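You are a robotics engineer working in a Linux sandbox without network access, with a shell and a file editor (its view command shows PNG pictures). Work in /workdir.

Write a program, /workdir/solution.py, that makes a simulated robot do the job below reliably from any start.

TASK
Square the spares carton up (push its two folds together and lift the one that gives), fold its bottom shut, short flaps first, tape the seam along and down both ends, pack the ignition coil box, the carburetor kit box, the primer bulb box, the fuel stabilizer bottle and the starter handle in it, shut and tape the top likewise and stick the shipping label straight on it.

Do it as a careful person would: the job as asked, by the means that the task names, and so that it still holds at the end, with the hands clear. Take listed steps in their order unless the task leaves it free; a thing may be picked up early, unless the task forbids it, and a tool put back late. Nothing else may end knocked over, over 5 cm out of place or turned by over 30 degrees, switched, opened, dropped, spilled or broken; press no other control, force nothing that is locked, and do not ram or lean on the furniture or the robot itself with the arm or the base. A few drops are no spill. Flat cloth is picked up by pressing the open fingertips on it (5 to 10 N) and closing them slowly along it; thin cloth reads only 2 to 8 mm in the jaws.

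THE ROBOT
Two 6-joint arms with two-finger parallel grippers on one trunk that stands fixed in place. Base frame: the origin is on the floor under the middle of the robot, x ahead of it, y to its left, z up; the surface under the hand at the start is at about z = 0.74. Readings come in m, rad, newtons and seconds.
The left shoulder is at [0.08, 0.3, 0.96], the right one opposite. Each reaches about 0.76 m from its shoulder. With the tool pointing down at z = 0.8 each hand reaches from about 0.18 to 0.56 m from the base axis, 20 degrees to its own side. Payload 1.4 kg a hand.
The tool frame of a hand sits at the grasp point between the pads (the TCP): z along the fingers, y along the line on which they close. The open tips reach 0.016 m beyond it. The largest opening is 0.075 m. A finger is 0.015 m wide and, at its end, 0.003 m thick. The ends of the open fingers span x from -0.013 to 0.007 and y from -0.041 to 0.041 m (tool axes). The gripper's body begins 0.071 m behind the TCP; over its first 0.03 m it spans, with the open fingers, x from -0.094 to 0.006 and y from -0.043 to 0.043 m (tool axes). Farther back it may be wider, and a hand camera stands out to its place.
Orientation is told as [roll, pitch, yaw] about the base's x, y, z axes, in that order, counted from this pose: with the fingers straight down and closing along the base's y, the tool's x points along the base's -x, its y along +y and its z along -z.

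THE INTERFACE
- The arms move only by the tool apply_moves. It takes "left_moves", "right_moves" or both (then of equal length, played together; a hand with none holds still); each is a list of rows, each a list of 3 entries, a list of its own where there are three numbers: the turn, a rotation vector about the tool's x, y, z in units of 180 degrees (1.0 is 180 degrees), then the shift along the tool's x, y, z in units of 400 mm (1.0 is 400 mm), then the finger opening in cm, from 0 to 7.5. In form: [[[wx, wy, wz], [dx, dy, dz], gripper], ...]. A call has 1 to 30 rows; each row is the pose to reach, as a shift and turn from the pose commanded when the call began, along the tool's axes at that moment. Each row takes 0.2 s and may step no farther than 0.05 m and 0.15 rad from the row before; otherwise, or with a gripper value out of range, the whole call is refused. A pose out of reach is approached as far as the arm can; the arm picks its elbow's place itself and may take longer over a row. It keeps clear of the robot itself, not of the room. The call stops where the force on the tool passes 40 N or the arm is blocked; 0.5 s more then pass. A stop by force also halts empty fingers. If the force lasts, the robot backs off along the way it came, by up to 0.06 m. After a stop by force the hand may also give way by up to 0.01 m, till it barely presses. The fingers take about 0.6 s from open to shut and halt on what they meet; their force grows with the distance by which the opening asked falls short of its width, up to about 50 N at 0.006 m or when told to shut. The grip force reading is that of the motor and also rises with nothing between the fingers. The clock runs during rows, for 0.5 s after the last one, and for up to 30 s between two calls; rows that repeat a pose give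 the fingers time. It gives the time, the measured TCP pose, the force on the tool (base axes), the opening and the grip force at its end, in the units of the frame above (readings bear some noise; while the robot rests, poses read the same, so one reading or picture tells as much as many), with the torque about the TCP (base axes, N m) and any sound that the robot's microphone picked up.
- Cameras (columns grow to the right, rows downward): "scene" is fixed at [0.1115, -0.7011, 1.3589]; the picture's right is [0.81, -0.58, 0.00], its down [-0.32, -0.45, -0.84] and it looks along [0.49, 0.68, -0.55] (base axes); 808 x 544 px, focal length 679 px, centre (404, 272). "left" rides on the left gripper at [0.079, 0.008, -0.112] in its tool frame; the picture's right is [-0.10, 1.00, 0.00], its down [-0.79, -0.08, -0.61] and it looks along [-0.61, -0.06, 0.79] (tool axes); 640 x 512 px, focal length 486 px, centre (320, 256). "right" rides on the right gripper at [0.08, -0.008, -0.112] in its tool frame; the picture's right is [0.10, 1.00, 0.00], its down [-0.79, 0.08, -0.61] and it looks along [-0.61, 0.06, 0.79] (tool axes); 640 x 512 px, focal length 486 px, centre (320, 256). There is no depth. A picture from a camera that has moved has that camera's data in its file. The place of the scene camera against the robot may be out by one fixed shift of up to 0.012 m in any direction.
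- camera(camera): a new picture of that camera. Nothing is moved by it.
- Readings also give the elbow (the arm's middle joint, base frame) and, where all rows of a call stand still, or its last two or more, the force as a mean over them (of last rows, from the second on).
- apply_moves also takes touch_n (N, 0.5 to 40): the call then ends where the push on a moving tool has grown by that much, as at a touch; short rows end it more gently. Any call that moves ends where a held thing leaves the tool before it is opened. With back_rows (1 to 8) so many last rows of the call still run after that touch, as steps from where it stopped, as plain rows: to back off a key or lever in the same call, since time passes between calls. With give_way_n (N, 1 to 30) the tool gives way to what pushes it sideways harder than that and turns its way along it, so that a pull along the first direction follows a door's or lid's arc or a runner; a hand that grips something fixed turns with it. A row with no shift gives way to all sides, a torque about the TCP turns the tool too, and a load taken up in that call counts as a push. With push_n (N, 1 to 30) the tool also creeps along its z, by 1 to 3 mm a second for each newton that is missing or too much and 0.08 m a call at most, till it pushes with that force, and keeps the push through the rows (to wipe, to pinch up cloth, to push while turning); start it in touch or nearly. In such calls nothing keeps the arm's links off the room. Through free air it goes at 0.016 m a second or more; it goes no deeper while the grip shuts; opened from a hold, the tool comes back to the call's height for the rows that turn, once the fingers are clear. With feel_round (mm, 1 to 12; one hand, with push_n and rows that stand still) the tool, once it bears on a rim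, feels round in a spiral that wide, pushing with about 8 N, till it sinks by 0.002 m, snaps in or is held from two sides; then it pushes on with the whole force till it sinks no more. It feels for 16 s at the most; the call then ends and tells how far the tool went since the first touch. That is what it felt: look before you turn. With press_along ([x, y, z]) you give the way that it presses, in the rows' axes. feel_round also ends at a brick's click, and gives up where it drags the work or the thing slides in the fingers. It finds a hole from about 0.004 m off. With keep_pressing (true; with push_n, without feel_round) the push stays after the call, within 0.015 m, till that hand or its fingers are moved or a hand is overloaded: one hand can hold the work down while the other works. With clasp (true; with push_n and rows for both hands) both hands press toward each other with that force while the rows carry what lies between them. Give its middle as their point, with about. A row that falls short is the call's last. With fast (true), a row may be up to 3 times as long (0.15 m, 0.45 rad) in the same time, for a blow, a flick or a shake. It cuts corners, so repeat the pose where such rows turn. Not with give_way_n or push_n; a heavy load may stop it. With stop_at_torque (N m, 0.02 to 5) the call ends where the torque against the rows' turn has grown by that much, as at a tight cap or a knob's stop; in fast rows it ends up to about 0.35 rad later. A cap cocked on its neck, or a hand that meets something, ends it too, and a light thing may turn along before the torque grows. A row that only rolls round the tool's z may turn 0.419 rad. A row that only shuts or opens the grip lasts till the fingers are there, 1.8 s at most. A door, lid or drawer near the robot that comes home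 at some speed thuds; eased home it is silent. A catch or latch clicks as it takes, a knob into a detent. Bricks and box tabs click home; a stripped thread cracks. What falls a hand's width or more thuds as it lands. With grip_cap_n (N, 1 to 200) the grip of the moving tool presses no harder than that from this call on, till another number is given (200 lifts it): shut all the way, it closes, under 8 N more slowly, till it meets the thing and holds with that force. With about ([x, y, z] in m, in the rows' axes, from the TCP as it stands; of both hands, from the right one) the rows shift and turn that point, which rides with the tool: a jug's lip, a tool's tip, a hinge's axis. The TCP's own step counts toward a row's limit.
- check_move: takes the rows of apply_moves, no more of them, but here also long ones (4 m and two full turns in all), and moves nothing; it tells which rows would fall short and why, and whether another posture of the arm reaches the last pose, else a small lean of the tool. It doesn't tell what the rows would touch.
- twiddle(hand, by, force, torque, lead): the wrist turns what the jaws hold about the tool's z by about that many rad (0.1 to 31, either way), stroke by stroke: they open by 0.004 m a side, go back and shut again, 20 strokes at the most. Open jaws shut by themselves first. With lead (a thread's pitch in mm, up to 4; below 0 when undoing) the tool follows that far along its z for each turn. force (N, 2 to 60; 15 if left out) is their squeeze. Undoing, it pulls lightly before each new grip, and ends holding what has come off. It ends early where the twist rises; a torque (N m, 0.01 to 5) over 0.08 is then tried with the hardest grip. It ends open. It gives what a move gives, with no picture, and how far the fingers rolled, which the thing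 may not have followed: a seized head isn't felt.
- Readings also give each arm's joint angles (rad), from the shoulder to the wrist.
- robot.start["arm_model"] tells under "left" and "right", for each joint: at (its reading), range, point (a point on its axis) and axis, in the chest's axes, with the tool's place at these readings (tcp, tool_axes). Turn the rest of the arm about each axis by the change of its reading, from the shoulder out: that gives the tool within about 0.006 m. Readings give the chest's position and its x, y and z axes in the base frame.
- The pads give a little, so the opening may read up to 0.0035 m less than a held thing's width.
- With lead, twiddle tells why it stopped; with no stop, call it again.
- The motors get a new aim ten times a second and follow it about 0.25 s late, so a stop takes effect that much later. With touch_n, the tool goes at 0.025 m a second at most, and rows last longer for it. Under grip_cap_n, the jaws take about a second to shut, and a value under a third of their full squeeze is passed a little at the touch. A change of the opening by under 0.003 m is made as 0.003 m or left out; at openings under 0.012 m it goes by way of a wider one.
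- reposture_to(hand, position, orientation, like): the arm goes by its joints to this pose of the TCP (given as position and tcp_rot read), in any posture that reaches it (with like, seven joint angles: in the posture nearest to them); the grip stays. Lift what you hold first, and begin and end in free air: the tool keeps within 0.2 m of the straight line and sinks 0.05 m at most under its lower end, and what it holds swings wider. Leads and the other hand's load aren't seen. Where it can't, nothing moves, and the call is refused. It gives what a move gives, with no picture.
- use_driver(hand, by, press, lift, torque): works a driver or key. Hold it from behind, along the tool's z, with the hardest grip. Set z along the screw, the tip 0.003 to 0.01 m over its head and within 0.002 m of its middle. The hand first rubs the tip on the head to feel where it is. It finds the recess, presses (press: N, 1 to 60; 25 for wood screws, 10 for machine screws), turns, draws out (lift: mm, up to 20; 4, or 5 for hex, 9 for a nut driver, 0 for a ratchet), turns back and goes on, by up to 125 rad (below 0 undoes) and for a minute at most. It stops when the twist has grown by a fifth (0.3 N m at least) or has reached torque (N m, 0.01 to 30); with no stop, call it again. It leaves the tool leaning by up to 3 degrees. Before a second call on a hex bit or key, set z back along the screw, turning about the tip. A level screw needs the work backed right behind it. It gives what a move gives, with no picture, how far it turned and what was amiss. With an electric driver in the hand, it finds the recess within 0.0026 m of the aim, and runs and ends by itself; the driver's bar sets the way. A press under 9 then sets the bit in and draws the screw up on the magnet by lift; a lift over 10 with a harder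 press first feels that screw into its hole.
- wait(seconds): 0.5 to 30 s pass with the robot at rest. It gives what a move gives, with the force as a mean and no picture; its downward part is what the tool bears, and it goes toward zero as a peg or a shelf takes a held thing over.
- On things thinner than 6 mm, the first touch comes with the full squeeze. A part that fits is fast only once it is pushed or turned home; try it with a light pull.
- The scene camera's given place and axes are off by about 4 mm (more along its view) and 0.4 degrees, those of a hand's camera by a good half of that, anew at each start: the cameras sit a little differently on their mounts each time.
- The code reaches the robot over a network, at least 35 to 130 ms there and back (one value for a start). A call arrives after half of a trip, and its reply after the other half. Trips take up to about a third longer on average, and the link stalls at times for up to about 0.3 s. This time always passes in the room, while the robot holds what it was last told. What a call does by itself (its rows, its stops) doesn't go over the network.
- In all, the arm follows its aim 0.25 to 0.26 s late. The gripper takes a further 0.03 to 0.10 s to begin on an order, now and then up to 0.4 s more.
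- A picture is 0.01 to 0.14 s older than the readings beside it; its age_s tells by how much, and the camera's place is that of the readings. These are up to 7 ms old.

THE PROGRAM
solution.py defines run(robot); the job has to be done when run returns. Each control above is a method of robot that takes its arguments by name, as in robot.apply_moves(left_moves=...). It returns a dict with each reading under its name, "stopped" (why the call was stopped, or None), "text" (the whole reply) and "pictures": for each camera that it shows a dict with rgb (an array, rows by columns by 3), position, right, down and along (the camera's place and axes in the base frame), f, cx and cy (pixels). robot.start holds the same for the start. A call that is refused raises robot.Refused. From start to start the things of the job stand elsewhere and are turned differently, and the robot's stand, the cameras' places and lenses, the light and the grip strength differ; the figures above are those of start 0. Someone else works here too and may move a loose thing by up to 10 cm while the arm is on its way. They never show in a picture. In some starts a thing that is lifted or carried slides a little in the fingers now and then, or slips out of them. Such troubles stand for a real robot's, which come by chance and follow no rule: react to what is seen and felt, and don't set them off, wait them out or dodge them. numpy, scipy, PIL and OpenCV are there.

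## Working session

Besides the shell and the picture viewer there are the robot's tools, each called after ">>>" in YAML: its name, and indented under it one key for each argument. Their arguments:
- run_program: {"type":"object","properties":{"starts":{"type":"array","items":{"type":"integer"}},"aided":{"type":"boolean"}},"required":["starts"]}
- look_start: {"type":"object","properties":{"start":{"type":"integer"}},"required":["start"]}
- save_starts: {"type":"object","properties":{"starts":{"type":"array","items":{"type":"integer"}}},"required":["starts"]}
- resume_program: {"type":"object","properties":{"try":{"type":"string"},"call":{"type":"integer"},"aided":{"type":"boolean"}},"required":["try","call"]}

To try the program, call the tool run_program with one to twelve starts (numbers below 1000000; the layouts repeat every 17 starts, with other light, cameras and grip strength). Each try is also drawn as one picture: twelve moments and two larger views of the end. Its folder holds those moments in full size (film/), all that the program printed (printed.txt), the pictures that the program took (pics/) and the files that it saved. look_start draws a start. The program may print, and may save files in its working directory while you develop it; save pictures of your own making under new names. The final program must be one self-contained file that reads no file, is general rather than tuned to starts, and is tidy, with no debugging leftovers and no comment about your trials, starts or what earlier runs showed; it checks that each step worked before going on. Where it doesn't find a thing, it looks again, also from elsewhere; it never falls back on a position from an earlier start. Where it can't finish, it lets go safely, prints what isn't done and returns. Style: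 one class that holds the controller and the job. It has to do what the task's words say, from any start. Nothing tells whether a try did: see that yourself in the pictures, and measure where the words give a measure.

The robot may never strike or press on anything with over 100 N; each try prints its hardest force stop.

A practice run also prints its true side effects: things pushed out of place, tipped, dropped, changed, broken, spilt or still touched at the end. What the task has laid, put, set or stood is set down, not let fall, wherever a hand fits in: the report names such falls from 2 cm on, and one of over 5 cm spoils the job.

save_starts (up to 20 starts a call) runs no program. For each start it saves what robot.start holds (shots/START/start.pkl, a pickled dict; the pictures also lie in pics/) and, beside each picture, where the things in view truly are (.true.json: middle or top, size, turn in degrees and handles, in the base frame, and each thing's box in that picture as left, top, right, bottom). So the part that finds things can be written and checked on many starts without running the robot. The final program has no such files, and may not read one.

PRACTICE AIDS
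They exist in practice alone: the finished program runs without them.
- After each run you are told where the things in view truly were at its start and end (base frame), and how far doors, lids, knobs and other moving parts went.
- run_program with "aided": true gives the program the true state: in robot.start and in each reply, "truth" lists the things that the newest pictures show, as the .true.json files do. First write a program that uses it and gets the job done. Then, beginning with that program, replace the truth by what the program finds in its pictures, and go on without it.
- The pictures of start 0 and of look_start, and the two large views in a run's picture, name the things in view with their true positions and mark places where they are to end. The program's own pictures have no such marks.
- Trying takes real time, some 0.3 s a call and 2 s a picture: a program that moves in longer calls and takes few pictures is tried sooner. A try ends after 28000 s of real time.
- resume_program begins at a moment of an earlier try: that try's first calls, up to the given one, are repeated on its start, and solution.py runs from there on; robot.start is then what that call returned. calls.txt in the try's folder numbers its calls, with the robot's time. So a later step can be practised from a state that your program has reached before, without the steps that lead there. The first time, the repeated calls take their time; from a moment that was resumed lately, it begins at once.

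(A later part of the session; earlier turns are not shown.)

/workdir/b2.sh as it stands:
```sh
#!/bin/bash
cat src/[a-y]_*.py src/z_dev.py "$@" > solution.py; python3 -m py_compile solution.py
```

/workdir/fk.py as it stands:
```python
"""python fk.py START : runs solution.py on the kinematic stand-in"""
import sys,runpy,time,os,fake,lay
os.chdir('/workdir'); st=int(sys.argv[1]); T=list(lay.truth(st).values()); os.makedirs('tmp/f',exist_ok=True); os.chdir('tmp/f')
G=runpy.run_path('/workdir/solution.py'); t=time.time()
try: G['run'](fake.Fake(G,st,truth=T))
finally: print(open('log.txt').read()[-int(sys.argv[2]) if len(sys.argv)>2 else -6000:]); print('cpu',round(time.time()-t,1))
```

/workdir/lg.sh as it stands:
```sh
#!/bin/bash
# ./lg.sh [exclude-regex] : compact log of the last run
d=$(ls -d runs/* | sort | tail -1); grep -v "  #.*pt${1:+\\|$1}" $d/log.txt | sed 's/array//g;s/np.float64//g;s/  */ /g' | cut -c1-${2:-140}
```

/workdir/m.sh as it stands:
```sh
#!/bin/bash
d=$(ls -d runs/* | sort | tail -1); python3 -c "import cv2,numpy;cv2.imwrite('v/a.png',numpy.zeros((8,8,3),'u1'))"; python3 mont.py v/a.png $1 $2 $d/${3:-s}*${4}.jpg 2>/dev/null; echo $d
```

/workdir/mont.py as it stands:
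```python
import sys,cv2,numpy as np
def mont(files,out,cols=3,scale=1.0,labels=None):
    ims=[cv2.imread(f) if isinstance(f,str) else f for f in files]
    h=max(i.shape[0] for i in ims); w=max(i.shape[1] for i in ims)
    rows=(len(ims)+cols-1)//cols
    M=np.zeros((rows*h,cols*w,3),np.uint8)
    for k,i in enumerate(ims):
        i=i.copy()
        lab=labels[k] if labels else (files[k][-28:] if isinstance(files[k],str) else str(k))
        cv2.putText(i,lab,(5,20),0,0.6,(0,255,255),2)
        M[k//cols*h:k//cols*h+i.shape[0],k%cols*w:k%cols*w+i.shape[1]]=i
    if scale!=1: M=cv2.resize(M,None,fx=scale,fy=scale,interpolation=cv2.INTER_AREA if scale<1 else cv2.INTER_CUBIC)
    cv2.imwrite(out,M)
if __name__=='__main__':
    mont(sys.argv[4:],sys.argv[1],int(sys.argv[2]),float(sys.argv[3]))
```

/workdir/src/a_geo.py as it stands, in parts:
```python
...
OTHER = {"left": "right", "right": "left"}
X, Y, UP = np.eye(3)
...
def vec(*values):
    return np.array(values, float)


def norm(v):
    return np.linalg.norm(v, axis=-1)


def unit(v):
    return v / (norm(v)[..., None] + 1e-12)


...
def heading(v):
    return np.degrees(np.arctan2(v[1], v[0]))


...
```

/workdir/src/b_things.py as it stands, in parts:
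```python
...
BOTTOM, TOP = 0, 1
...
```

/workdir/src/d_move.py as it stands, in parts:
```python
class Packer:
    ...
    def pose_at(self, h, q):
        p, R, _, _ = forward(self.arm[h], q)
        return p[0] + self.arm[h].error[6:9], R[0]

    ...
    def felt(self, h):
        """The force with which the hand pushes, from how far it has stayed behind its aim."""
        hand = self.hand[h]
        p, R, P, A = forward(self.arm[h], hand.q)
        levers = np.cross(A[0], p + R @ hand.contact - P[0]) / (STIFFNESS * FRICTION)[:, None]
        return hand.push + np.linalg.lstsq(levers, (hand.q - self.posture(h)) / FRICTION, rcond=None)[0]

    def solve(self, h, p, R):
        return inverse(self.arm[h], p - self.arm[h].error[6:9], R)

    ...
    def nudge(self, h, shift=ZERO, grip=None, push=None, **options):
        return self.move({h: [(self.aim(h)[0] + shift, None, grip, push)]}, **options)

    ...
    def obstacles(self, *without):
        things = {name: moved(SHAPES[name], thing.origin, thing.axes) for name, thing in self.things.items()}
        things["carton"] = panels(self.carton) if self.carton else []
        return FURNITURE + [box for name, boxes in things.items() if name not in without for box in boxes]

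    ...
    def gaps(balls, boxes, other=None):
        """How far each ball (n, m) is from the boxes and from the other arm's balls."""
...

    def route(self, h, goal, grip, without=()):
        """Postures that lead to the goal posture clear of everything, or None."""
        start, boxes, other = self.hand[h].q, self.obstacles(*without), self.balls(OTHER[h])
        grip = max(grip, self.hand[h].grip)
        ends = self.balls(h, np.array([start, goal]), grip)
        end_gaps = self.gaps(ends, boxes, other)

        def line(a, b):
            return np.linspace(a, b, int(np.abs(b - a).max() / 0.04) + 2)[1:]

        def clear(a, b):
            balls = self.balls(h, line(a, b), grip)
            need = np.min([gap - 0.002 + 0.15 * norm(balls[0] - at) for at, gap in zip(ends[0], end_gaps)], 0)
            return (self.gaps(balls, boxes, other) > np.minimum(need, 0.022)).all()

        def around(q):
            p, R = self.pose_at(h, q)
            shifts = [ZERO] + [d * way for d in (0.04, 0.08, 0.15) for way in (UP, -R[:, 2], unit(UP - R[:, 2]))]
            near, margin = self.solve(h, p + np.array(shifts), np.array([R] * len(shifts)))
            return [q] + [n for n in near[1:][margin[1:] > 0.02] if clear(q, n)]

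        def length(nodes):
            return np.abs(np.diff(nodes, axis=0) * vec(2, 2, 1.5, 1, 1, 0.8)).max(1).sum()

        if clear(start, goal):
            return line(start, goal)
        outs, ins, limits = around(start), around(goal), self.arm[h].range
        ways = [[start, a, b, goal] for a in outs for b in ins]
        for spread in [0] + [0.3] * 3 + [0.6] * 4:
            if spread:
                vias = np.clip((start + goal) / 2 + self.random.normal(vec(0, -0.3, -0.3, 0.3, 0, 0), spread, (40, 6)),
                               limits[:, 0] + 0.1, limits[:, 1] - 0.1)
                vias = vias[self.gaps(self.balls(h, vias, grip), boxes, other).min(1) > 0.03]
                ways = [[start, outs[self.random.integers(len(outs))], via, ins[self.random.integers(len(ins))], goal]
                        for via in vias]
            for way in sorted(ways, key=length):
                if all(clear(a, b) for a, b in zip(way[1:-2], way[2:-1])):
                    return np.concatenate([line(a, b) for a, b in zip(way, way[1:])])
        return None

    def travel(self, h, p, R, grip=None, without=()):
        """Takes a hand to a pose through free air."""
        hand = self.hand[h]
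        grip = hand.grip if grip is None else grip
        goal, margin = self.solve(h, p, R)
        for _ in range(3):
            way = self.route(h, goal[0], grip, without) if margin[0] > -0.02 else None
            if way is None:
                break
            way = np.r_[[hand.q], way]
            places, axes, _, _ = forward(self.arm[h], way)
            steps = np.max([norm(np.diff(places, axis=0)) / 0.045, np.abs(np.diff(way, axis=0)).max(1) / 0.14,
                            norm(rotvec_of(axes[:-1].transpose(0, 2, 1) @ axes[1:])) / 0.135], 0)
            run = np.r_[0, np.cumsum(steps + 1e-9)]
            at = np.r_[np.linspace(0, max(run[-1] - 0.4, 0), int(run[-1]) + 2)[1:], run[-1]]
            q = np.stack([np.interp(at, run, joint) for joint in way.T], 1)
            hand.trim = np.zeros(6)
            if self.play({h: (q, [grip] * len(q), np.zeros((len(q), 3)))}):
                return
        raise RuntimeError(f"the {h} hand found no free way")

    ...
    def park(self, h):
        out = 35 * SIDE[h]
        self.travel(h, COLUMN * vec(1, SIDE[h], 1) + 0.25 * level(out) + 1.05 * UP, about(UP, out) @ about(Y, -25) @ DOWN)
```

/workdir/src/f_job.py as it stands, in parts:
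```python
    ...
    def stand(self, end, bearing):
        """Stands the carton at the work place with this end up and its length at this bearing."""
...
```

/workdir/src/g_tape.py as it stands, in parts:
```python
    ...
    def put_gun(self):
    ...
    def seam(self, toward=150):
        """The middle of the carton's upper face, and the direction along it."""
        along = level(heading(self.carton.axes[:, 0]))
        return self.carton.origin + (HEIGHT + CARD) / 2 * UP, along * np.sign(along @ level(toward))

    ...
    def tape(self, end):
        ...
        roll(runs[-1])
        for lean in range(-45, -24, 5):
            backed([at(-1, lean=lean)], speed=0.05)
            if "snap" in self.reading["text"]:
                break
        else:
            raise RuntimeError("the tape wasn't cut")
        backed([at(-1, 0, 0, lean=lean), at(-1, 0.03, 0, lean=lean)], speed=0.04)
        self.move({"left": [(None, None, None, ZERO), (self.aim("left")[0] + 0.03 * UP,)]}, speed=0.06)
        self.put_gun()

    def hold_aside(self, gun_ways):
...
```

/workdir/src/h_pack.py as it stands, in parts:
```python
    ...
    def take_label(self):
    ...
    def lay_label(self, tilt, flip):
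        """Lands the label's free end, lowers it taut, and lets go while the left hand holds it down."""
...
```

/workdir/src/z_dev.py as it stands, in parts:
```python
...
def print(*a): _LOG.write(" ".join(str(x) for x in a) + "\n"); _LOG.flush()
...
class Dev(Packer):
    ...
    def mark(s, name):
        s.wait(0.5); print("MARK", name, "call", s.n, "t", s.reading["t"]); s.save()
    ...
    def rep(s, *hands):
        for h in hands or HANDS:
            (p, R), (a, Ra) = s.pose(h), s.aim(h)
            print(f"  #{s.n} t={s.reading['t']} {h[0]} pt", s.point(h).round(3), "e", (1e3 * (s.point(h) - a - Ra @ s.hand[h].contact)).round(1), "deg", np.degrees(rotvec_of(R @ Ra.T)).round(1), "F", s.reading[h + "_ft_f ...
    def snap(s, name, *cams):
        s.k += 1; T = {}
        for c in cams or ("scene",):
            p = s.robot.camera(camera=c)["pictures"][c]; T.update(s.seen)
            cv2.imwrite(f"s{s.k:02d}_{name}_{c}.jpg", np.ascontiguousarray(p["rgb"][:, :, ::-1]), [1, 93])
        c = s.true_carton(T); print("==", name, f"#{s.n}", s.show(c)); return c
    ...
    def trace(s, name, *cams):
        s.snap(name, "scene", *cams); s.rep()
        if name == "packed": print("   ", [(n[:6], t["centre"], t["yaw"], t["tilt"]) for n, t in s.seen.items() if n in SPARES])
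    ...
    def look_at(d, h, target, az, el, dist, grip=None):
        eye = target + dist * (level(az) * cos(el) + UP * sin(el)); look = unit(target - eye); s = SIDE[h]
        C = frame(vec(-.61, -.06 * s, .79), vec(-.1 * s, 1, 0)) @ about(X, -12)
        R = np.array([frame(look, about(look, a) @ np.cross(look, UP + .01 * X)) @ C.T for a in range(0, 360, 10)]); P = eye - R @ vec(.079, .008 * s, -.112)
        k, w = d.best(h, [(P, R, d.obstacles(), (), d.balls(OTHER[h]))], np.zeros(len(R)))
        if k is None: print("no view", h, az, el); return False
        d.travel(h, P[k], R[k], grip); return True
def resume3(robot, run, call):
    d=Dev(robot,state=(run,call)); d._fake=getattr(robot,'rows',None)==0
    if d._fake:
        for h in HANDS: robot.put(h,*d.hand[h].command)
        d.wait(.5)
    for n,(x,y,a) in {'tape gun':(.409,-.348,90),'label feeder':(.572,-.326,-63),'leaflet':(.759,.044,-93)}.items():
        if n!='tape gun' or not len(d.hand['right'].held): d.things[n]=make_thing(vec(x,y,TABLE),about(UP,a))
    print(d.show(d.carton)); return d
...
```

```bash
cd /workdir && ./lg.sh "sweep" 210 | head -120; ./m.sh 4 0.5 "s*packed" left
```

```text
at [0.389 0.001 0.79 ] x -90.2 z [0. 0. 1.] skew 89 bot [90 89 ? 89] top [1 -44 0 -44]
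carburetor kit box [0.275 0.443 0.74 ] 23.000000000000004
fuel stabilizer bottle [0.397 0.355 0.74 ] -61.0
ignition coil box [0.568 0.298 0.74 ] -24.0
primer bulb box [0.443 0.494 0.74 ] -74.0
starter handle [0.289 0.322 0.74 ] -92.99999999999999
 move plan carburetor kit box None -inf
 move plan carburetor kit box ((180.0), (0.0), (10.0), (0.0), (0.0), (0.0)) 1.2666666666666666
 grip 0.047 12.3
 weight [0.5 0.4 2.3]
== put #216 at [0.389 0.001 0.79 ] x -90.9 z [-0. -0. 1.] skew 89 bot [? ? ? 89] top [? -44 ? ?]
== packed #221 at [0.389 0.001 0.79 ] x -91.0 z [ 0. -0. 1.] skew 89 bot [? ? ? 89] top [? -44 ? ?]
 [('carbur', [0.321, 0.451, 0.752], 30.0, 0), ('primer', [0.443, 0.494, 0.756], -74.0, 0), ('fuel s', [0.397, 0.355, 0.753], -61.0, 0), ('starte', [0.289, 0.322, 0.75], -93.0, 0)]
 slot [0.3198 0.45 0.74 ]
 move plan carburetor kit box ((180.0), (180.0), (0.0), (-0.024), (-14.0), (7.0)) 0.3956802863372105
 grip 0.047 12.6
 weight [0.2 0.3 0.7]
== put #239 at [0.389 0.002 0.79 ] x -91.1 z [ 0. -0. 1.] skew 89 bot [90 89 90 89] top [1 -44 0 ?]
== packed #244 at [0.389 0.002 0.79 ] x -91.1 z [ 0. -0. 1.] skew 89 bot [90 89 90 89] top [1 -44 0 ?]
 [('carbur', [0.42, -0.044, 0.759], -91.0, 0), ('primer', [0.443, 0.494, 0.756], -74.0, 0)]
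 slot [ 0.4207 -0.0437 0.7473]
== see #247 at [0.389 0.002 0.79 ] x -91.1 z [ 0. -0. 1.] skew 89 bot [90 89 90 89] top [1 -44 0 ?]
 move plan fuel stabilizer bottle ((0.0), (0.0), (0.0), (-0.026), (-14.0), (0.0)) 0.8021415622479935
 grip 0.0439 9.6
 weight [-0.5 0.6 2.5]
== put #264 at [0.39 0.002 0.79 ] x -91.1 z [ 0. -0. 1.] skew 89 bot [90 89 90 89] top [1 -44 0 ?]
== packed #269 at [0.39 0.002 0.79 ] x -91.1 z [ 0. -0. 1.] skew 89 bot [90 89 90 89] top [1 -44 0 ?]
 [('carbur', [0.42, -0.044, 0.759], -91.0, 0), ('primer', [0.443, 0.494, 0.756], -74.0, 0), ('fuel s', [0.419, 0.047, 0.76], 88.0, 0)]
 slot [0.4224 0.047 0.7474]
== see #272 at [0.39 0.002 0.79 ] x -91.1 z [ 0. -0. 1.] skew 89 bot [90 89 90 89] top [1 -44 0 ?]
 move plan ignition coil box ((180.0), (180.0), (-15.0), (0.0), (10.0), (-7.0)) 0.3622030241924975
 grip 0.0511 13.7
 weight [-0.7 -0. 4.4]
== put #289 at [0.39 0.002 0.79 ] x -91.1 z [ 0. -0. 1.] skew 89 bot [90 89 90 89] top [1 -44 0 ?]
== packed #294 at [0.389 0.002 0.79 ] x -91.1 z [ 0. -0. 1.] skew 89 bot [90 89 90 89] top [1 -44 0 ?]
 [('igniti', [0.359, -0.002, 0.765], -93.0, 0), ('carbur', [0.42, -0.044, 0.759], -91.0, 0), ('primer', [0.443, 0.494, 0.756], -74.0, 0), ('fuel s', [0.419, 0.047, 0.76], 88.0, 0)]
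 slot [0.3585 0.0023 0.7474]
== see #297 at [0.389 0.001 0.79 ] x -91.1 z [ 0. -0. 1.] skew 89 bot [90 ? 90 89] top [1 -44 0 ?]
 move plan primer bulb box ((180.0), (180.0), (-5.0), (0.0), (-14.0), (0.0)) 0.8137156813814366
 grip 0.0392 9.6
 weight [-0.4 -0.2 2.7]
== put #312 at [0.389 0.002 0.79 ] x -91.1 z [0. 0. 1.] skew 89 bot [90 89 90 89] top [1 ? 0 ?]
== packed #317 at [0.389 0.001 0.79 ] x -91.1 z [ 0. -0. 1.] skew 89 bot [90 ? 90 89] top [1 -44 0 ?]
 [('igniti', [0.359, -0.002, 0.765], -93.0, 0), ('carbur', [0.42, -0.044, 0.759], -91.0, 0), ('primer', [0.422, -0.002, 0.789], -90.0, 4), ('fuel s', [0.419, 0.047, 0.76], 88.0, 0)]
 slot [0.4264 0.0008 0.7733]
== see #320 at [0.389 0.001 0.79 ] x -91.1 z [ 0. -0. 1.] skew 89 bot [90 ? 90 89] top [1 -44 0 ?]
 move plan starter handle ((180.0), (180.0), (10.0), (-0.01), (5.0), (7.0)) 0.2655443425572034
 grip 0.0257 12.9
 weight [0.4 0. 1.3]
== put #335 at [0.39 0.002 0.79 ] x -91.0 z [0. 0. 1.] skew 89 bot [90 89 90 89] top [1 ? 0 ?]
== packed #340 at [0.39 0.001 0.79 ] x -91.1 z [ 0. -0. 1.] skew 89 bot [? ? 90 89] top [1 -44 0 ?]
 [('igniti', [0.359, -0.002, 0.765], -93.0, 0), ('carbur', [0.42, -0.044, 0.759], -91.0, 0), ('primer', [0.422, -0.002, 0.789], -89.0, 4), ('fuel s', [0.419, 0.047, 0.76], 88.0, 0), ('starte', [0.362, -0.008, 0
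 slot [0.3624 0.002 0.7833]
== see #343 at [0.39 0.001 0.79 ] x -91.1 z [ 0. -0. 1.] skew 89 bot [? ? 90 89] top [1 -44 0 ?]
MARK packed call 344 t 540.1
 plans [[0.88, 0.8]]
== start #348 at [0.389 0.001 0.79 ] x -91.1 z [0. 0. 1.] skew 89 bot [? 89 ? 89] top [1 -44 0 -43]
== bent #355 at [0.389 0.002 0.79 ] x -91.0 z [ 0. -0. 1.] skew 89 bot [? 89 ? 89] top [? 91 0 93]
== see #360 at [0.389 0.002 0.79 ] x -91.0 z [ 0. -0. 1.] skew 89 bot [? ? ? 89] top [1 48 0 49]
 plans [[0.65, 0.64]]
== bent #369 at [0.389 0.002 0.79 ] x -91.0 z [ 0. -0. 1.] skew 89 bot [? ? ? ?] top [1 144 0 142]
== see #374 at [0.389 0.002 0.79 ] x -91.0 z [ 0. -0. 1.] skew 89 bot [? 89 ? 89] top [1 87 0 85]
MARK short call 375 t 587.7
 clasp [-1. -0. -0.] {'right': (210, 64, -1), 'left': (204, 52, 1)} 0.51
 carry plan 0 150 0.5124123236026034
== see #383 at [ 0.416 -0.017 0.79 ] x -31.5 z [-0. 0. 1.] skew 89 bot [? 89 ? 89] top [1 87 0 85]
MARK turned call 384 t 604.1
 plans [[0.82, 0.91]]
== start #388 at [ 0.416 -0.017 0.79 ] x -31.5 z [-0. 0. 1.] skew 89 bot [? 89 ? 89] top [1 87 0 85]
== bent #395 at [ 0.412 -0.022 0.79 ] x -30.1 z [-0. -0. 1.] skew 89 bot [? 89 ? 89] top [90 90 89 90]
== see #400 at [ 0.412 -0.022 0.79 ] x -30.1 z [-0. -0. 1.] skew 89 bot [? 89 ? 89] top [51 87 51 87]
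MARK long call 401 t 631.9
== held #412 at [ 0.412 -0.022 0.79 ] x -30.2 z [-0. 0. 1.] skew 89 bot [? ? ? ?] top [90 90 90 90]
 TEXT 417 ['heard: rip']
== touch #418 at [ 0.412 -0.022 0.79 ] x -30.1 z [-0. 0. 1.] skew 89 bot [? ? ? ?] top [90 90 90 90]
 #418 run -0.183 n 0.0 side -0.2 Fn 5.6 drag 0.8 w 0.0218
 TEXT 419 ['heard: snap, rip']
 #419 run -0.153 n -0.3 side 0.3 Fn 5.3 drag 1.2 w 0.0218
 TEXT 420 ['heard: rip']
 #420 run -0.127 n 0.5 side -2.6 Fn 4.1 drag 3.2 w 0.0218
 #421 run -0.098 n 1.5 side -3.9 Fn -0.9 drag 1.3 w 0.0218
 TEXT 422 ['heard: rip']
 #422 run -0.065 n 3.3 side -2.2 Fn 2.0 drag 0.4 w 0.0218
 #423 run -0.034 n 2.4 side -1.1 Fn 4.3 drag 0.6 w 0.0218
 TEXT 424 ['heard: rip']
 #424 run -0.018 n -0.1 side 0.9 Fn 3.9 drag 0.7 w 0.0218
== half #425 at [ 0.412 -0.022 0.79 ] x -30.1 z [-0. 0. 1.] skew 89 bot [? ? ? ?] top [90 90 90 90]
 #428 run -0.017 n 0.8 side 0.3 Fn 4.0 drag 0.6 w 0.0218
 TEXT 429 ['heard: rip']
 #429 run 0.015 n 0.9 side -0.2 Fn 4.1 drag 0.9 w 0.0218
 TEXT 430 ['heard: rip']
 #430 run 0.050 n 0.5 side -0.4 Fn 5.4 drag 0.6 w 0.0218
 TEXT 431 ['heard: rip']
 #431 run 0.087 n 1.1 side -2.8 Fn 5.2 drag 0.4 w 0.0218
 TEXT 432 ['heard: rip']
 #432 run 0.120 n -0.5 side 0.2 Fn 3.7 drag 2.7 w 0.0218
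 #433 run 0.145 n 1.1 side 10.6 Fn 0.4 drag -0.6 w 0.0218
 TEXT 434 ['heard: rip']
 #434 run 0.159 n 0.7 side -1.7 Fn 3.5 drag -1.5 w 0.0218
 TEXT 435 ['heard: rip']
 #435 run 0.173 n 1.4 side -2.2 Fn 4.1 drag -1.2 w 0.0218
 TEXT 436 ['heard: snap, rip']
 #436 run 0.182 n 0.5 side 2.6 Fn 3.0 drag -2.6 w 0.0218
 TEXT 438 ['heard: snap']
runs/062_start3
```

View /workdir/runs/062_start3/film.png

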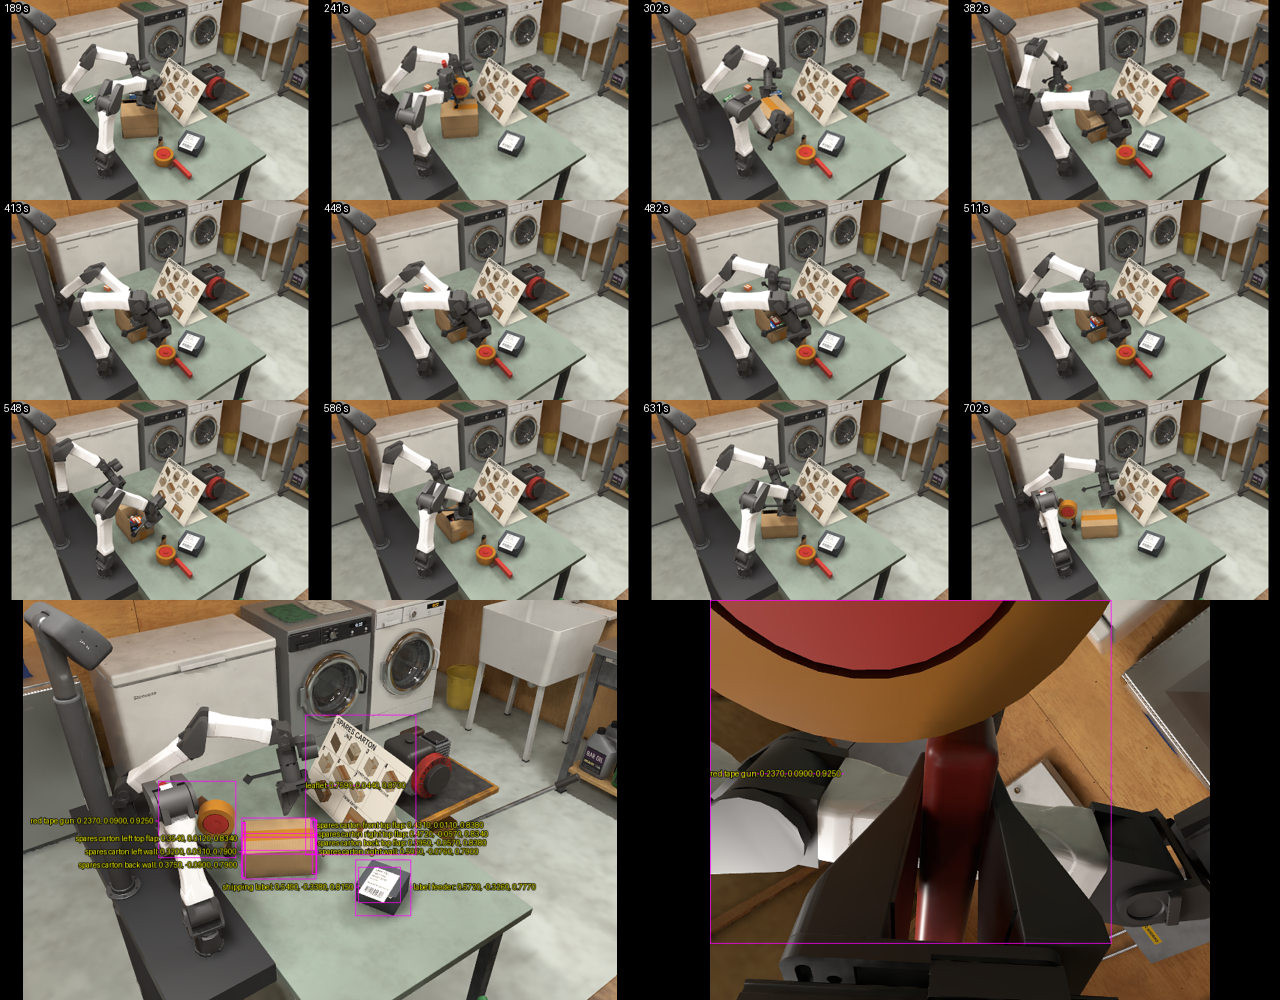

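```bash
cd /workdir && tail -25 runs/062_start3/log.txt | cut -c1-220; grep -n "TEXT\|run -0.1" runs/061_start3/log.txt | head -24 | cut -c1-150
```

```text
  TEXT 422 ['heard: rip']
   #422 run -0.065 n 3.3 side -2.2 Fn 2.0 drag 0.4 w 0.0218
   #423 run -0.034 n 2.4 side -1.1 Fn 4.3 drag 0.6 w 0.0218
  TEXT 424 ['heard: rip']
   #424 run -0.018 n -0.1 side 0.9 Fn 3.9 drag 0.7 w 0.0218
== half #425 at [ 0.412 -0.022  0.79 ] x -30.1 z [-0.  0.  1.] skew 89 bot [? ? ? ?] top [90 90 90 90]
  #425 t=671.5 l pt [0.35  0.011 0.847] e [-2.8 -0.9  5.2] deg [-0.6  0.  -0.1] F [-2.8, 2.8, 21.8] w 0.0416 4.5 cmd [-1. -0. -0.] [-0.3  0.3 -0.4]
  #425 t=671.5 r pt [ 0.432 -0.035  0.856] e [-0.4  2.6 -0.1] deg [0.2 1.  0.1] F [0.7, -0.1, 1.4] w 0.0218 51.8 cmd [ 0.  0. -7.] [-0.1  1.3  0.2]
   #428 run -0.017 n 0.8 side 0.3 Fn 4.0 drag 0.6 w 0.0218
  TEXT 429 ['heard: rip']
   #429 run 0.015 n 0.9 side -0.2 Fn 4.1 drag 0.9 w 0.0218
  TEXT 430 ['heard: rip']
   #430 run 0.050 n 0.5 side -0.4 Fn 5.4 drag 0.6 w 0.0218
  TEXT 431 ['heard: rip']
   #431 run 0.087 n 1.1 side -2.8 Fn 5.2 drag 0.4 w 0.0218
  TEXT 432 ['heard: rip']
   #432 run 0.120 n -0.5 side 0.2 Fn 3.7 drag 2.7 w 0.0218
   #433 run 0.145 n 1.1 side 10.6 Fn 0.4 drag -0.6 w 0.0218
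  TEXT 434 ['heard: rip']
   #434 run 0.159 n 0.7 side -1.7 Fn 3.5 drag -1.5 w 0.0218
  TEXT 435 ['heard: rip']
   #435 run 0.173 n 1.4 side -2.2 Fn 4.1 drag -1.2 w 0.0218
  TEXT 436 ['heard: snap, rip']
   #436 run 0.182 n 0.5 side 2.6 Fn 3.0 drag -2.6 w 0.0218
  TEXT 438 ['heard: snap']
8:   #130 run -0.183 n 0.0 side 2.7 Fn 5.5 drag -0.1 w 0.0218
9:  TEXT 131 ['heard: rip']
10:   #131 run -0.155 n 0.8 side 2.5 Fn 5.2 drag 0.8 w 0.0218
11:  TEXT 132 ['heard: rip']
12:   #132 run -0.116 n -2.2 side -4.1 Fn 3.0 drag 2.9 w 0.0218
14:  TEXT 134 ['heard: rip, rip']
16:  TEXT 135 ['heard: rip']
22:  TEXT 140 ['heard: rip, rip']
24:  TEXT 141 ['heard: rip, rip']
26:  TEXT 142 ['heard: rip']
30:  TEXT 145 ['heard: rip']
32:  TEXT 146 ['heard: rip']
35:  TEXT 149 ['heard: snap']
```

```bash
cd /workdir
python3 - <<'EOF'
s=open('src/d_move.py').read()
old=s[s.index('    def route('):s.index('    def travel(')]
new='''    def route(self, h, goal, grip, without=()):
        """Postures that lead to the goal posture clear of everything, or None."""
        start, boxes, other = self.hand[h].q, self.obstacles(*without), self.balls(OTHER[h])
        grip, limits = max(grip, self.hand[h].grip), self.arm[h].range
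        ends = self.balls(h, np.array([start, goal]), grip)
        end_gaps = self.gaps(ends, boxes, other)

        def line(a, b):
            return np.linspace(a, b, int(np.abs(b - a).max() / 0.04) + 2)[1:]

        def free(a, b):
            balls = self.balls(h, line(a, b), grip)
            need = np.min([gap - 0.002 + 0.15 * norm(balls[0] - at) for at, gap in zip(ends[0], end_gaps)], 0)
            return np.logical_and.accumulate((self.gaps(balls, boxes, other) > np.minimum(need, 0.022)).all(1))

        def backed_off(q):
            p, R = self.pose_at(h, q)
            shifts = [d * way for d in (0.04, 0.08, 0.15) for way in (UP, -R[:, 2], unit(UP - R[:, 2]))]
            near, margin = self.solve(h, p + np.array(shifts), np.array([R] * len(shifts)))
            return [[q]] + [[q, n] for n in near[margin > 0.02] if free(q, n)[-1]]

        def length(nodes):
            return np.abs(np.diff(nodes, axis=0) * vec(2, 2, 1.5, 1, 1, 0.8)).max(1).sum()

        def grow(tree, toward):
            branch = min(tree, key=lambda way: np.abs(way[-1] - toward).sum())
            steps = free(branch[-1], toward)
            if steps.any():
                tree.append(branch + [line(branch[-1], toward)[steps][-1]])
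            return steps[-1]

        def search():
            trees = backed_off(start), backed_off(goal)
            for way in sorted((a + [b[-1]] + b[::-1] for a, b in product(*trees)), key=length):
                if all(free(a, b)[-1] for a, b in zip(way, way[1:])):
                    return way
            for i in range(400):
                a, b = trees[i % 2], trees[1 - i % 2]
                around = (a[-1][-1], (start + goal) / 2)[self.random.integers(2)] + vec(0, -0.15, -0.15, 0.15, 0, 0)
                grow(a, np.clip(self.random.normal(around, 0.45), limits[:, 0] + 0.05, limits[:, 1] - 0.05))
                if grow(b, a[-1][-1]):
                    return trees[0][-1] + trees[1][-1][::-1]
            return None

        if free(start, goal)[-1]:
            return line(start, goal)
        way, found = search(), []
        while way and len(way) > 1:
            skip = next((k for k in range(len(way) - 1, 1, -1) if free(way[0], way[k])[-1]), 1)
            found, way = found + list(line(way[0], way[skip])), way[skip:]
        return np.array(found) if found else None

'''
s=s.replace(old,new)
open('src/d_move.py','w').write(s)
s=open('src/g_tape.py').read()
s=s.replace('''speed=0.06)
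        self.put_gun()''','''speed=0.06)
        self.park("left")
        self.put_gun()''')
open('src/g_tape.py','w').write(s)
EOF
cat > e31.py <<'EOF'
def run(robot):
    d=resume3(robot,'062_start3',440); d.rep()
    t=_time.time(); d.park('left'); d.put_gun(); print('cpu',_time.time()-t); d.mark('gun')
    top,along=d.seam()
    for h,s in (('left',1),('right',-1)):
        for az,el in ((0,25),(20,30),(-20,30),(40,35),(-40,35),(60,35),(-60,35)):
            if d.look_at(h,top+s*.108*along-.035*UP,heading(s*along)+az,el,.2): d.snap('end',h); break
        d.park(h)
    d.look_at('left',top,170,70,.25); d.snap('top','left'); d.park('left')
    d.place=vec(.39,0,0); d.stand(TOP,90); d.mark('turned')
    g=d.take_label(); print(g, d.reading['right_width'], d.reading['right_grasp_force']); d.trace('label','right'); d.mark('label')
    d.lay_label(*g); d.park('left'); d.trace('end'); d.look_at('left',d.seam()[0],170,70,.25); d.snap('top','left')
EOF
./b2.sh e31.py && python3 fk.py 3 9000 | grep -v "  #.*pt\|sweep\|^==\|slot\|\[(" | sed 's/np.int64//g;s/np.float64//g' | cut -c1-200; tail -4 runs/062_start3/calls.txt | cut -c1-150
```

```text
at [ 0.412 -0.022  0.79 ] x -30.1 z [-0. -0.  1.] skew 89 bot [? 89 ? 89] top [90 90 90 90]
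cpu 2.356369733810425
MARK gun call 450 t 19.4
no view right -30.10788772676174 25
no view right -10.107887726761739 30
    clasp [-1. -0. -0.] {'right': (210, 64, -1), 'left': (192, 52, 1)} 0.51
   carry plan 0 90 0.5124531050720524
MARK turned call 469 t 61.5
(28, 1) 0.0751 0.1
MARK label call 478 t 72.6

cpu 5.2
437 696.4 s apply_moves
438 697.4 s apply_moves
439 699.4 s apply_moves
440 701.6 s apply_moves
```

>>> resume_program:
  try: "062_start3"
  call: 440
  aided: true

```text
start 3: the program ran to its end; ended at 858 s after 64 calls; force stops 0; side effects: none; picture: runs/063_start3/film.png
truly, at the start (base frame, m): spares carton middle [0.357, 0.124, 0.742], turned -76.0 degrees; ignition coil box middle [0.568, 0.298, 0.758], turned -24.0 degrees; spares carton inside top [0.316, 0.114, 0.818], turned -76.0 degrees; carburetor kit box middle [0.275, 0.443, 0.752], turned 23.0 degrees; primer bulb box middle [0.443, 0.494, 0.756], turned -74.0 degrees; fuel stabilizer bottle middle [0.397, 0.355, 0.753], turned -61.0 degrees; starter handle middle [0.289, 0.322, 0.75], turned -93.0 degrees; shipping label middle [0.549, -0.338, 0.815], turned -63.0 degrees; spares carton back bottom flap middle [0.308, -0.042, 0.751], turned to 0.0 degrees (shut 90.0, open 0.0); spares carton right bottom flap middle [0.319, -0.071, 0.744], turned to -0.0 degrees (shut 90.0, open 0.0); spares carton front bottom flap middle [0.273, 0.103, 0.742], turned to 0.0 degrees (shut 90.0, open 0.0); spares carton back wall middle [0.392, -0.022, 0.751], turned to 178.0 degrees (shut 90.0, open 0.0); spares carton left bottom flap middle [0.27, 0.134, 0.748], turned to 0.0 degrees (shut 90.0, open 0.0); spares carton right wall middle [0.399, -0.052, 0.744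], turned to 2.0 degrees (shut 90.0, open 0.0); spares carton left wall middle [0.35, 0.153, 0.748], turned to 2.0 degrees (shut 90.0, open 0.0); spares carton back top flap middle [0.476, -0.002, 0.751], turned to 0.0 degrees (shut 90.0, open 0.0)
truly, at the end (base frame, m): spares carton middle [0.47, 0.012, 0.79], turned -85.0 degrees; primer bulb box middle [0.437, 0.057, 0.772], turned -100.0 degrees; shipping label middle [0.376, 0.025, 0.873], turned -4.0 degrees; spares carton back top flap middle [0.343, 0.0, 0.865], turned to 44.5 degrees (shut 90.0, open 0.0); spares carton right top flap middle [0.398, -0.064, 0.836], turned to 87.7 degrees (shut 90.0, open 0.0); spares carton front top flap middle [0.454, 0.011, 0.873], turned to 24.3 degrees (shut 90.0, open 0.0); spares carton back wall middle [0.317, -0.002, 0.79], turned to 90.9 degrees (shut 90.0, open 0.0); spares carton left top flap middle [0.388, 0.073, 0.832], turned to 94.1 degrees (shut 90.0, open 0.0); spares carton right wall middle [0.402, -0.102, 0.79], turned to 89.1 degrees (shut 90.0, open 0.0); spares carton left wall middle [0.384, 0.111, 0.79], turned to 89.1 degrees (shut 90.0, open 0.0); red tape gun middle [0.408, -0.345, 0.769], turned 90.0 degrees; label feeder middle [0.572, -0.326, 0.777], turned -63.0 degrees; leaflet middle [0.759, 0.044, 0.873], turned -93.0 degrees
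truly, parts that move: spares carton back bottom flap turns from 90 (shut) to 0 (open) degrees: 0 at the start, 0 to 90.2 on the way, 89.9 at the end; spares carton right bottom flap turns from 90 (shut) to 0 (open) degrees: -0 at the start, -0 to 89.9 on the way, 89.7 at the end; spares carton front bottom flap turns from 90 (shut) to 0 (open) degrees: 0 at the start, 0 to 90.2 on the way, 89.9 at the end; spares carton back wall turns from 90 (shut) to 0 (open) degrees: 178 at the start, 90.9 to 178 on the way, 90.9 at the end; spares carton left bottom flap turns from 90 (shut) to 0 (open) degrees: 0 at the start, 0 to 89.9 on the way, 89.7 at the end; spares carton right wall turns from 90 (shut) to 0 (open) degrees: 2 at the start, 2 to 89.1 on the way, 89.1 at the end; spares carton left wall turns from 90 (shut) to 0 (open) degrees: 2 at the start, 2 to 89.1 on the way, 89.1 at the end; spares carton back top flap turns from 90 (shut) to 0 (open) degrees: 0 at the start, 0 to 90.4 on the way, 44.5 at the end
```

```bash
cd /workdir && ./lg.sh "sweep" 170 | head -60; ls runs/063_start3/*.jpg | xargs -n1 basename | tr '\n' ' '; d=runs/063_start3; python3 mont.py v/a.png 3 0.7 $d/s*end_left.jpg $d/s*end_right.jpg $d/s*top_left.jpg $d/s*label_*.jpg
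```

```text
at [ 0.412 -0.022 0.79 ] x -30.1 z [-0. -0. 1.] skew 89 bot [? 89 ? 89] top [90 90 90 90]
cpu 39.012468576431274
MARK gun call 448 t 723.6
== end #450 at [0.25 0.008 0.79 ] x -82.8 z [ 0. -0. 1.] skew 89 bot [90 89 ? 89] top [30 87 50 86]
no view right -30.10788772676174 25
no view right -10.107887726761739 30
== end #454 at [0.275 0.041 0.79 ] x -64.7 z [ 0. -0. 1.] skew 89 bot [90 89 90 ?] top [12 87 50 ?]
== top #457 at [0.275 0.041 0.79 ] x -64.8 z [ 0. -0. 1.] skew 89 bot [90 ? 90 ?] top [12 87 50 86]
 clasp [-1. -0. -0.] {'right': (210, 64, -1), 'left': (192, 52, 1)} 0.51
 carry plan 0 90 0.5124531050720524
== see #466 at [ 0.247 -0.044 0.79 ] x -92.6 z [0. 0. 1.] skew 89 bot [89 ? 89 89] top [32 87 50 88]
 clasp [-1. -0. -0.] {'right': (168, 52, -1), 'left': (198, 52, 1)} 0.89
 carry plan 0 90 0.8947584696106462
== see #474 at [0.392 0.002 0.79 ] x -90.2 z [ 0. -0. 1.] skew 89 bot [? ? ? 89] top [32 87 50 88]
MARK turned call 475 t 782.4
(28, 1) 0.0002 51.9
== label #482 at [0.392 0.002 0.79 ] x -90.2 z [ 0. -0. 1.] skew 89 bot [? ? ? 89] top [32 87 50 88]
MARK label call 483 t 794.4
== end #502 at [0.393 0.005 0.79 ] x -85.0 z [-0. 0. 1.] skew 89 bot [? ? ? ?] top [? ? ? 94]
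== top #504 at [0.393 0.006 0.79 ] x -85.4 z [-0. 0. 1.] skew 89 bot [? ? ? ?] top [24 87 44 94]
s52_end_left.jpg s53_end_right.jpg s54_top_left.jpg s55_see_left.jpg s55_see_right.jpg s55_see_scene.jpg s56_see_left.jpg s56_see_right.jpg s56_see_scene.jpg s57_label_right.jpg s57_label_scene.jpg s58_end_scene.jpg s59_top_left.jpg 
```

View /workdir/v/a.png

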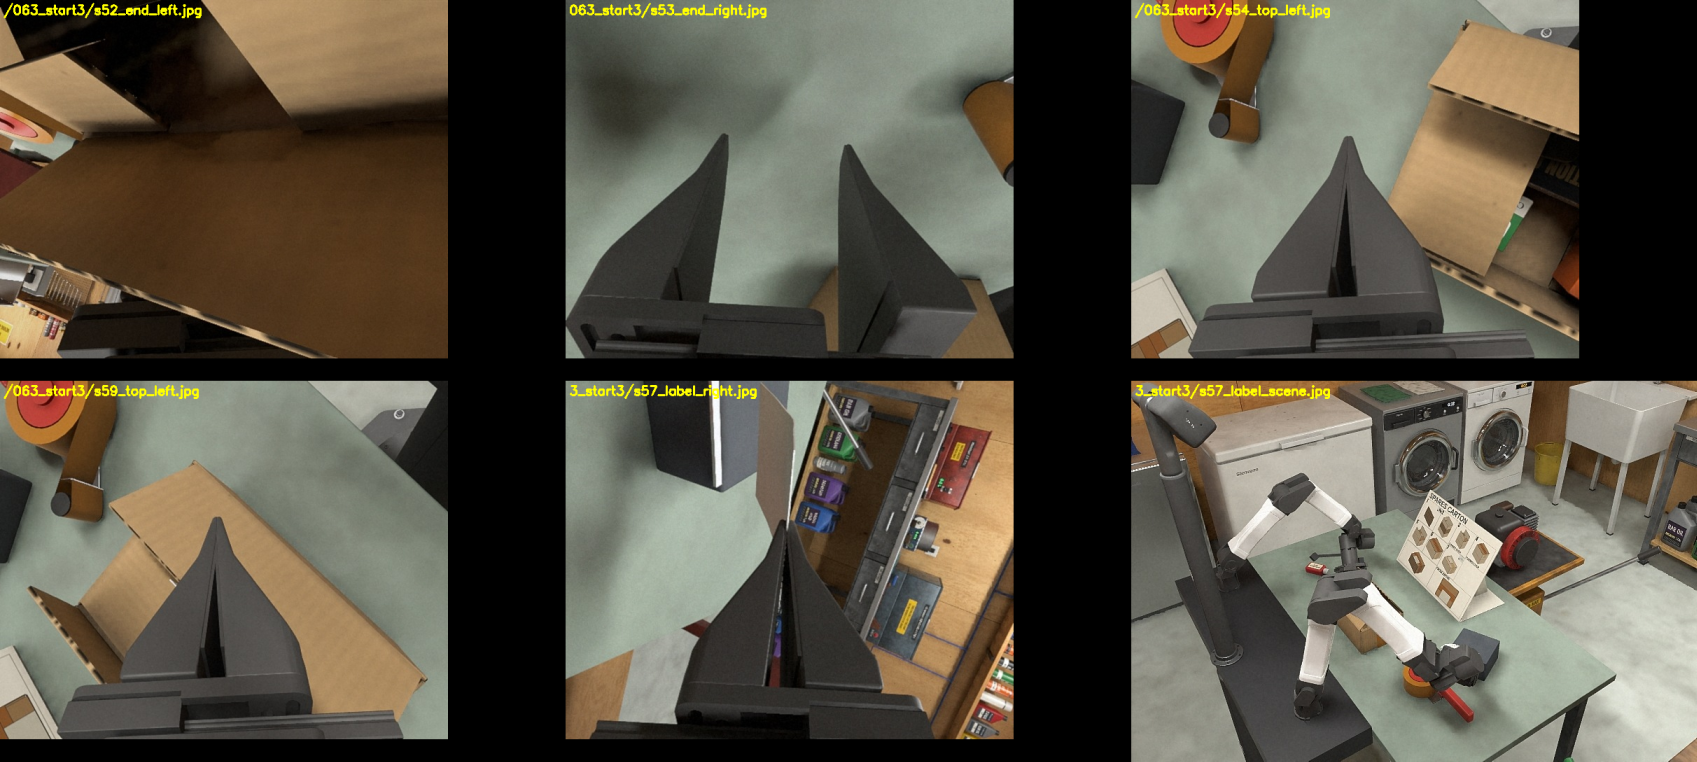

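```bash
cd /workdir && ls runs/063_start3/film/ runs/062_start3/film/; sed -n '440,450p' runs/063_start3/calls.txt; python3 - <<'EOF'
import cv2,glob
f=sorted(glob.glob('/workdir/runs/062_start3/film/*'))
print(f)
im=cv2.imread([x for x in f if '702' in x or '12' in x.split('/')[-1][:3] or '11' in x.split('/')[-1][:3]][-1]); print(im.shape)
h,w=im.shape[:2]
cv2.imwrite('/workdir/v/a.png',cv2.resize(im[int(.35*h):int(.75*h),int(.15*w):int(.6*w)],None,fx=4,fy=4,interpolation=cv2.INTER_CUBIC))
EOF
```

```text
runs/062_start3/film/:
00_189s.png
01_241s.png
02_302s.png
03_382s.png
04_413s.png
05_448s.png
06_482s.png
07_511s.png
08_548s.png
09_586s.png
10_631s.png
11_702s.png

runs/063_start3/film/:
00_365s.png
01_406s.png
02_451s.png
03_475s.png
04_528s.png
05_587s.png
06_651s.png
07_723s.png
08_769s.png
09_781s.png
10_838s.png
11_858s.png
440 701.4 s apply_moves
441 705.0 s apply_moves
442 714.1 s apply_moves
443 716.7 s apply_moves
444 718.5 s apply_moves
445 719.4 s apply_moves
446 721.2 s apply_moves
447 722.6 s apply_moves
448 723.6 s wait
449 727.0 s apply_moves
450 727.1 s camera
['/workdir/runs/062_start3/film/00_189s.png', '/workdir/runs/062_start3/film/01_241s.png', '/workdir/runs/062_start3/film/02_302s.png', '/workdir/runs/062_start3/film/03_382s.png', '/workdir/runs/062_start3/film/04_413s.png', '/workdir/runs/062_start3/film/05_448s.png', '/workdir/runs/062_start3/film/06_482s.png', '/workdir/runs/062_start3/film/07_511s.png', '/workdir/runs/062_start3/film/08_548s.png', '/workdir/runs/062_start3/film/09_586s.png', '/workdir/runs/062_start3/film/10_631s.png', '/workdir/runs/062_start3/film/11_702s.png']
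(400, 640, 3)
```

View /workdir/runs/063_start3/film.png

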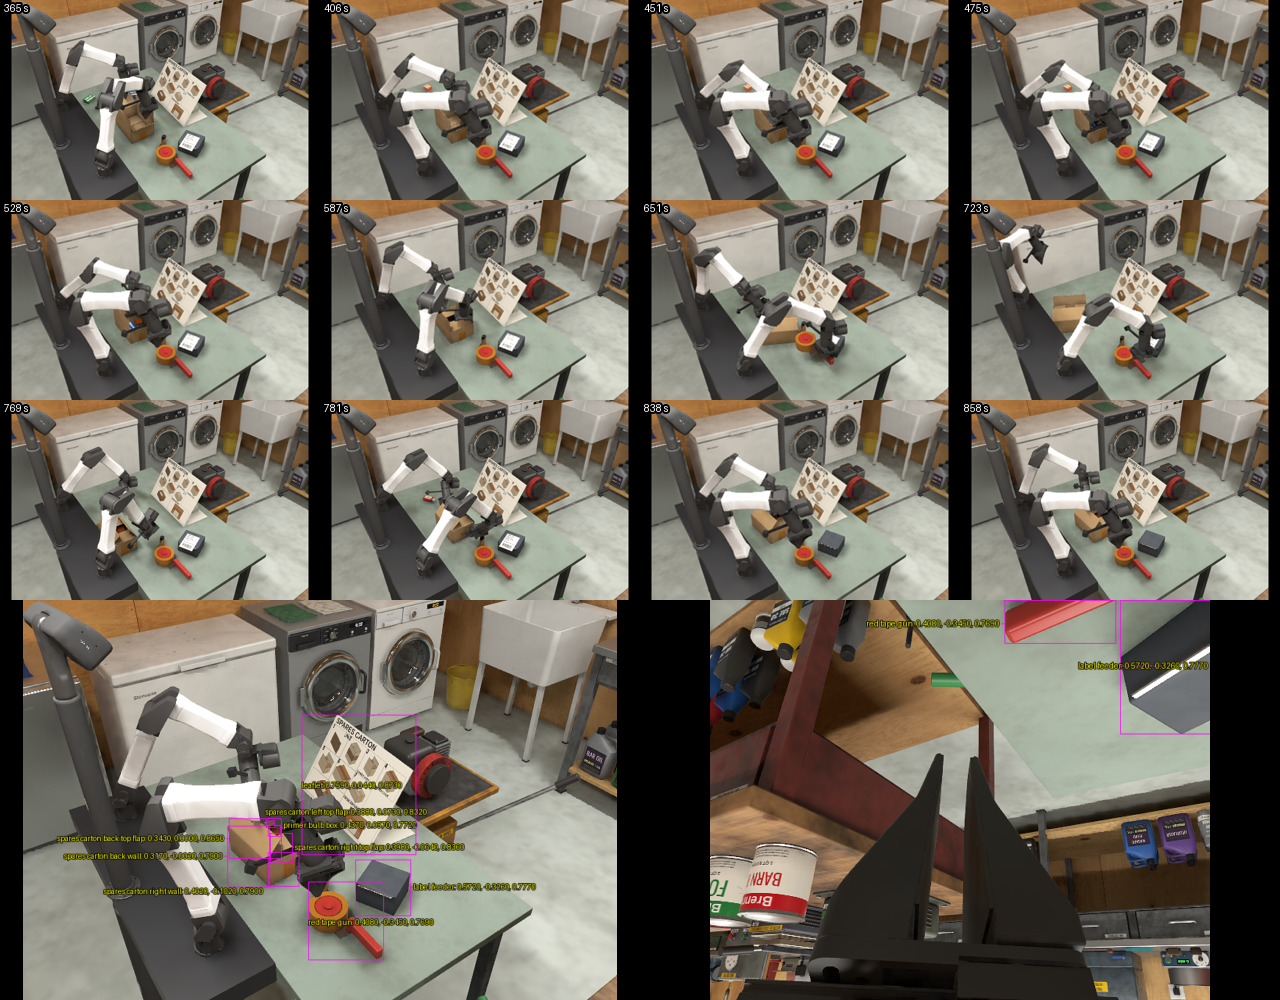

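```bash
cd /workdir && cat > e31.py <<'EOF'
def run(robot):
    d=resume3(robot,'062_start3',440); d.rep()
    top,along=d.seam()
    for az,el in ((-70,30),(-60,35),(-80,35),(-90,40),(-100,45),(-60,50)):
        if d.look_at('left',top+.12*along-.02*UP,heading(along)+az,el,.24,7.5): break
    d.trace('a','left','right')
    for i in range(4):
        d.nudge('right',.025*UP+.004*along,speed=.03); d.trace('b','left'); print(d.felt('right'))
EOF
./b2.sh e31.py && python3 fk.py 3 9000 | grep -v "  #.*pt\|sweep\|^==\|slot\|\[(" | sed 's/np.int64//g;s/np.float64//g' | cut -c1-200
```

```text
at [ 0.412 -0.022  0.79 ] x -30.1 z [-0. -0.  1.] skew 89 bot [? 89 ? 89] top [90 90 90 90]
[ 2.9099  1.5473 -5.6148]
[ 3.1934  1.7138 -5.8399]
[ 3.3978  1.8388 -5.9976]
[ 3.5307  1.9253 -6.0955]

cpu 0.2
```

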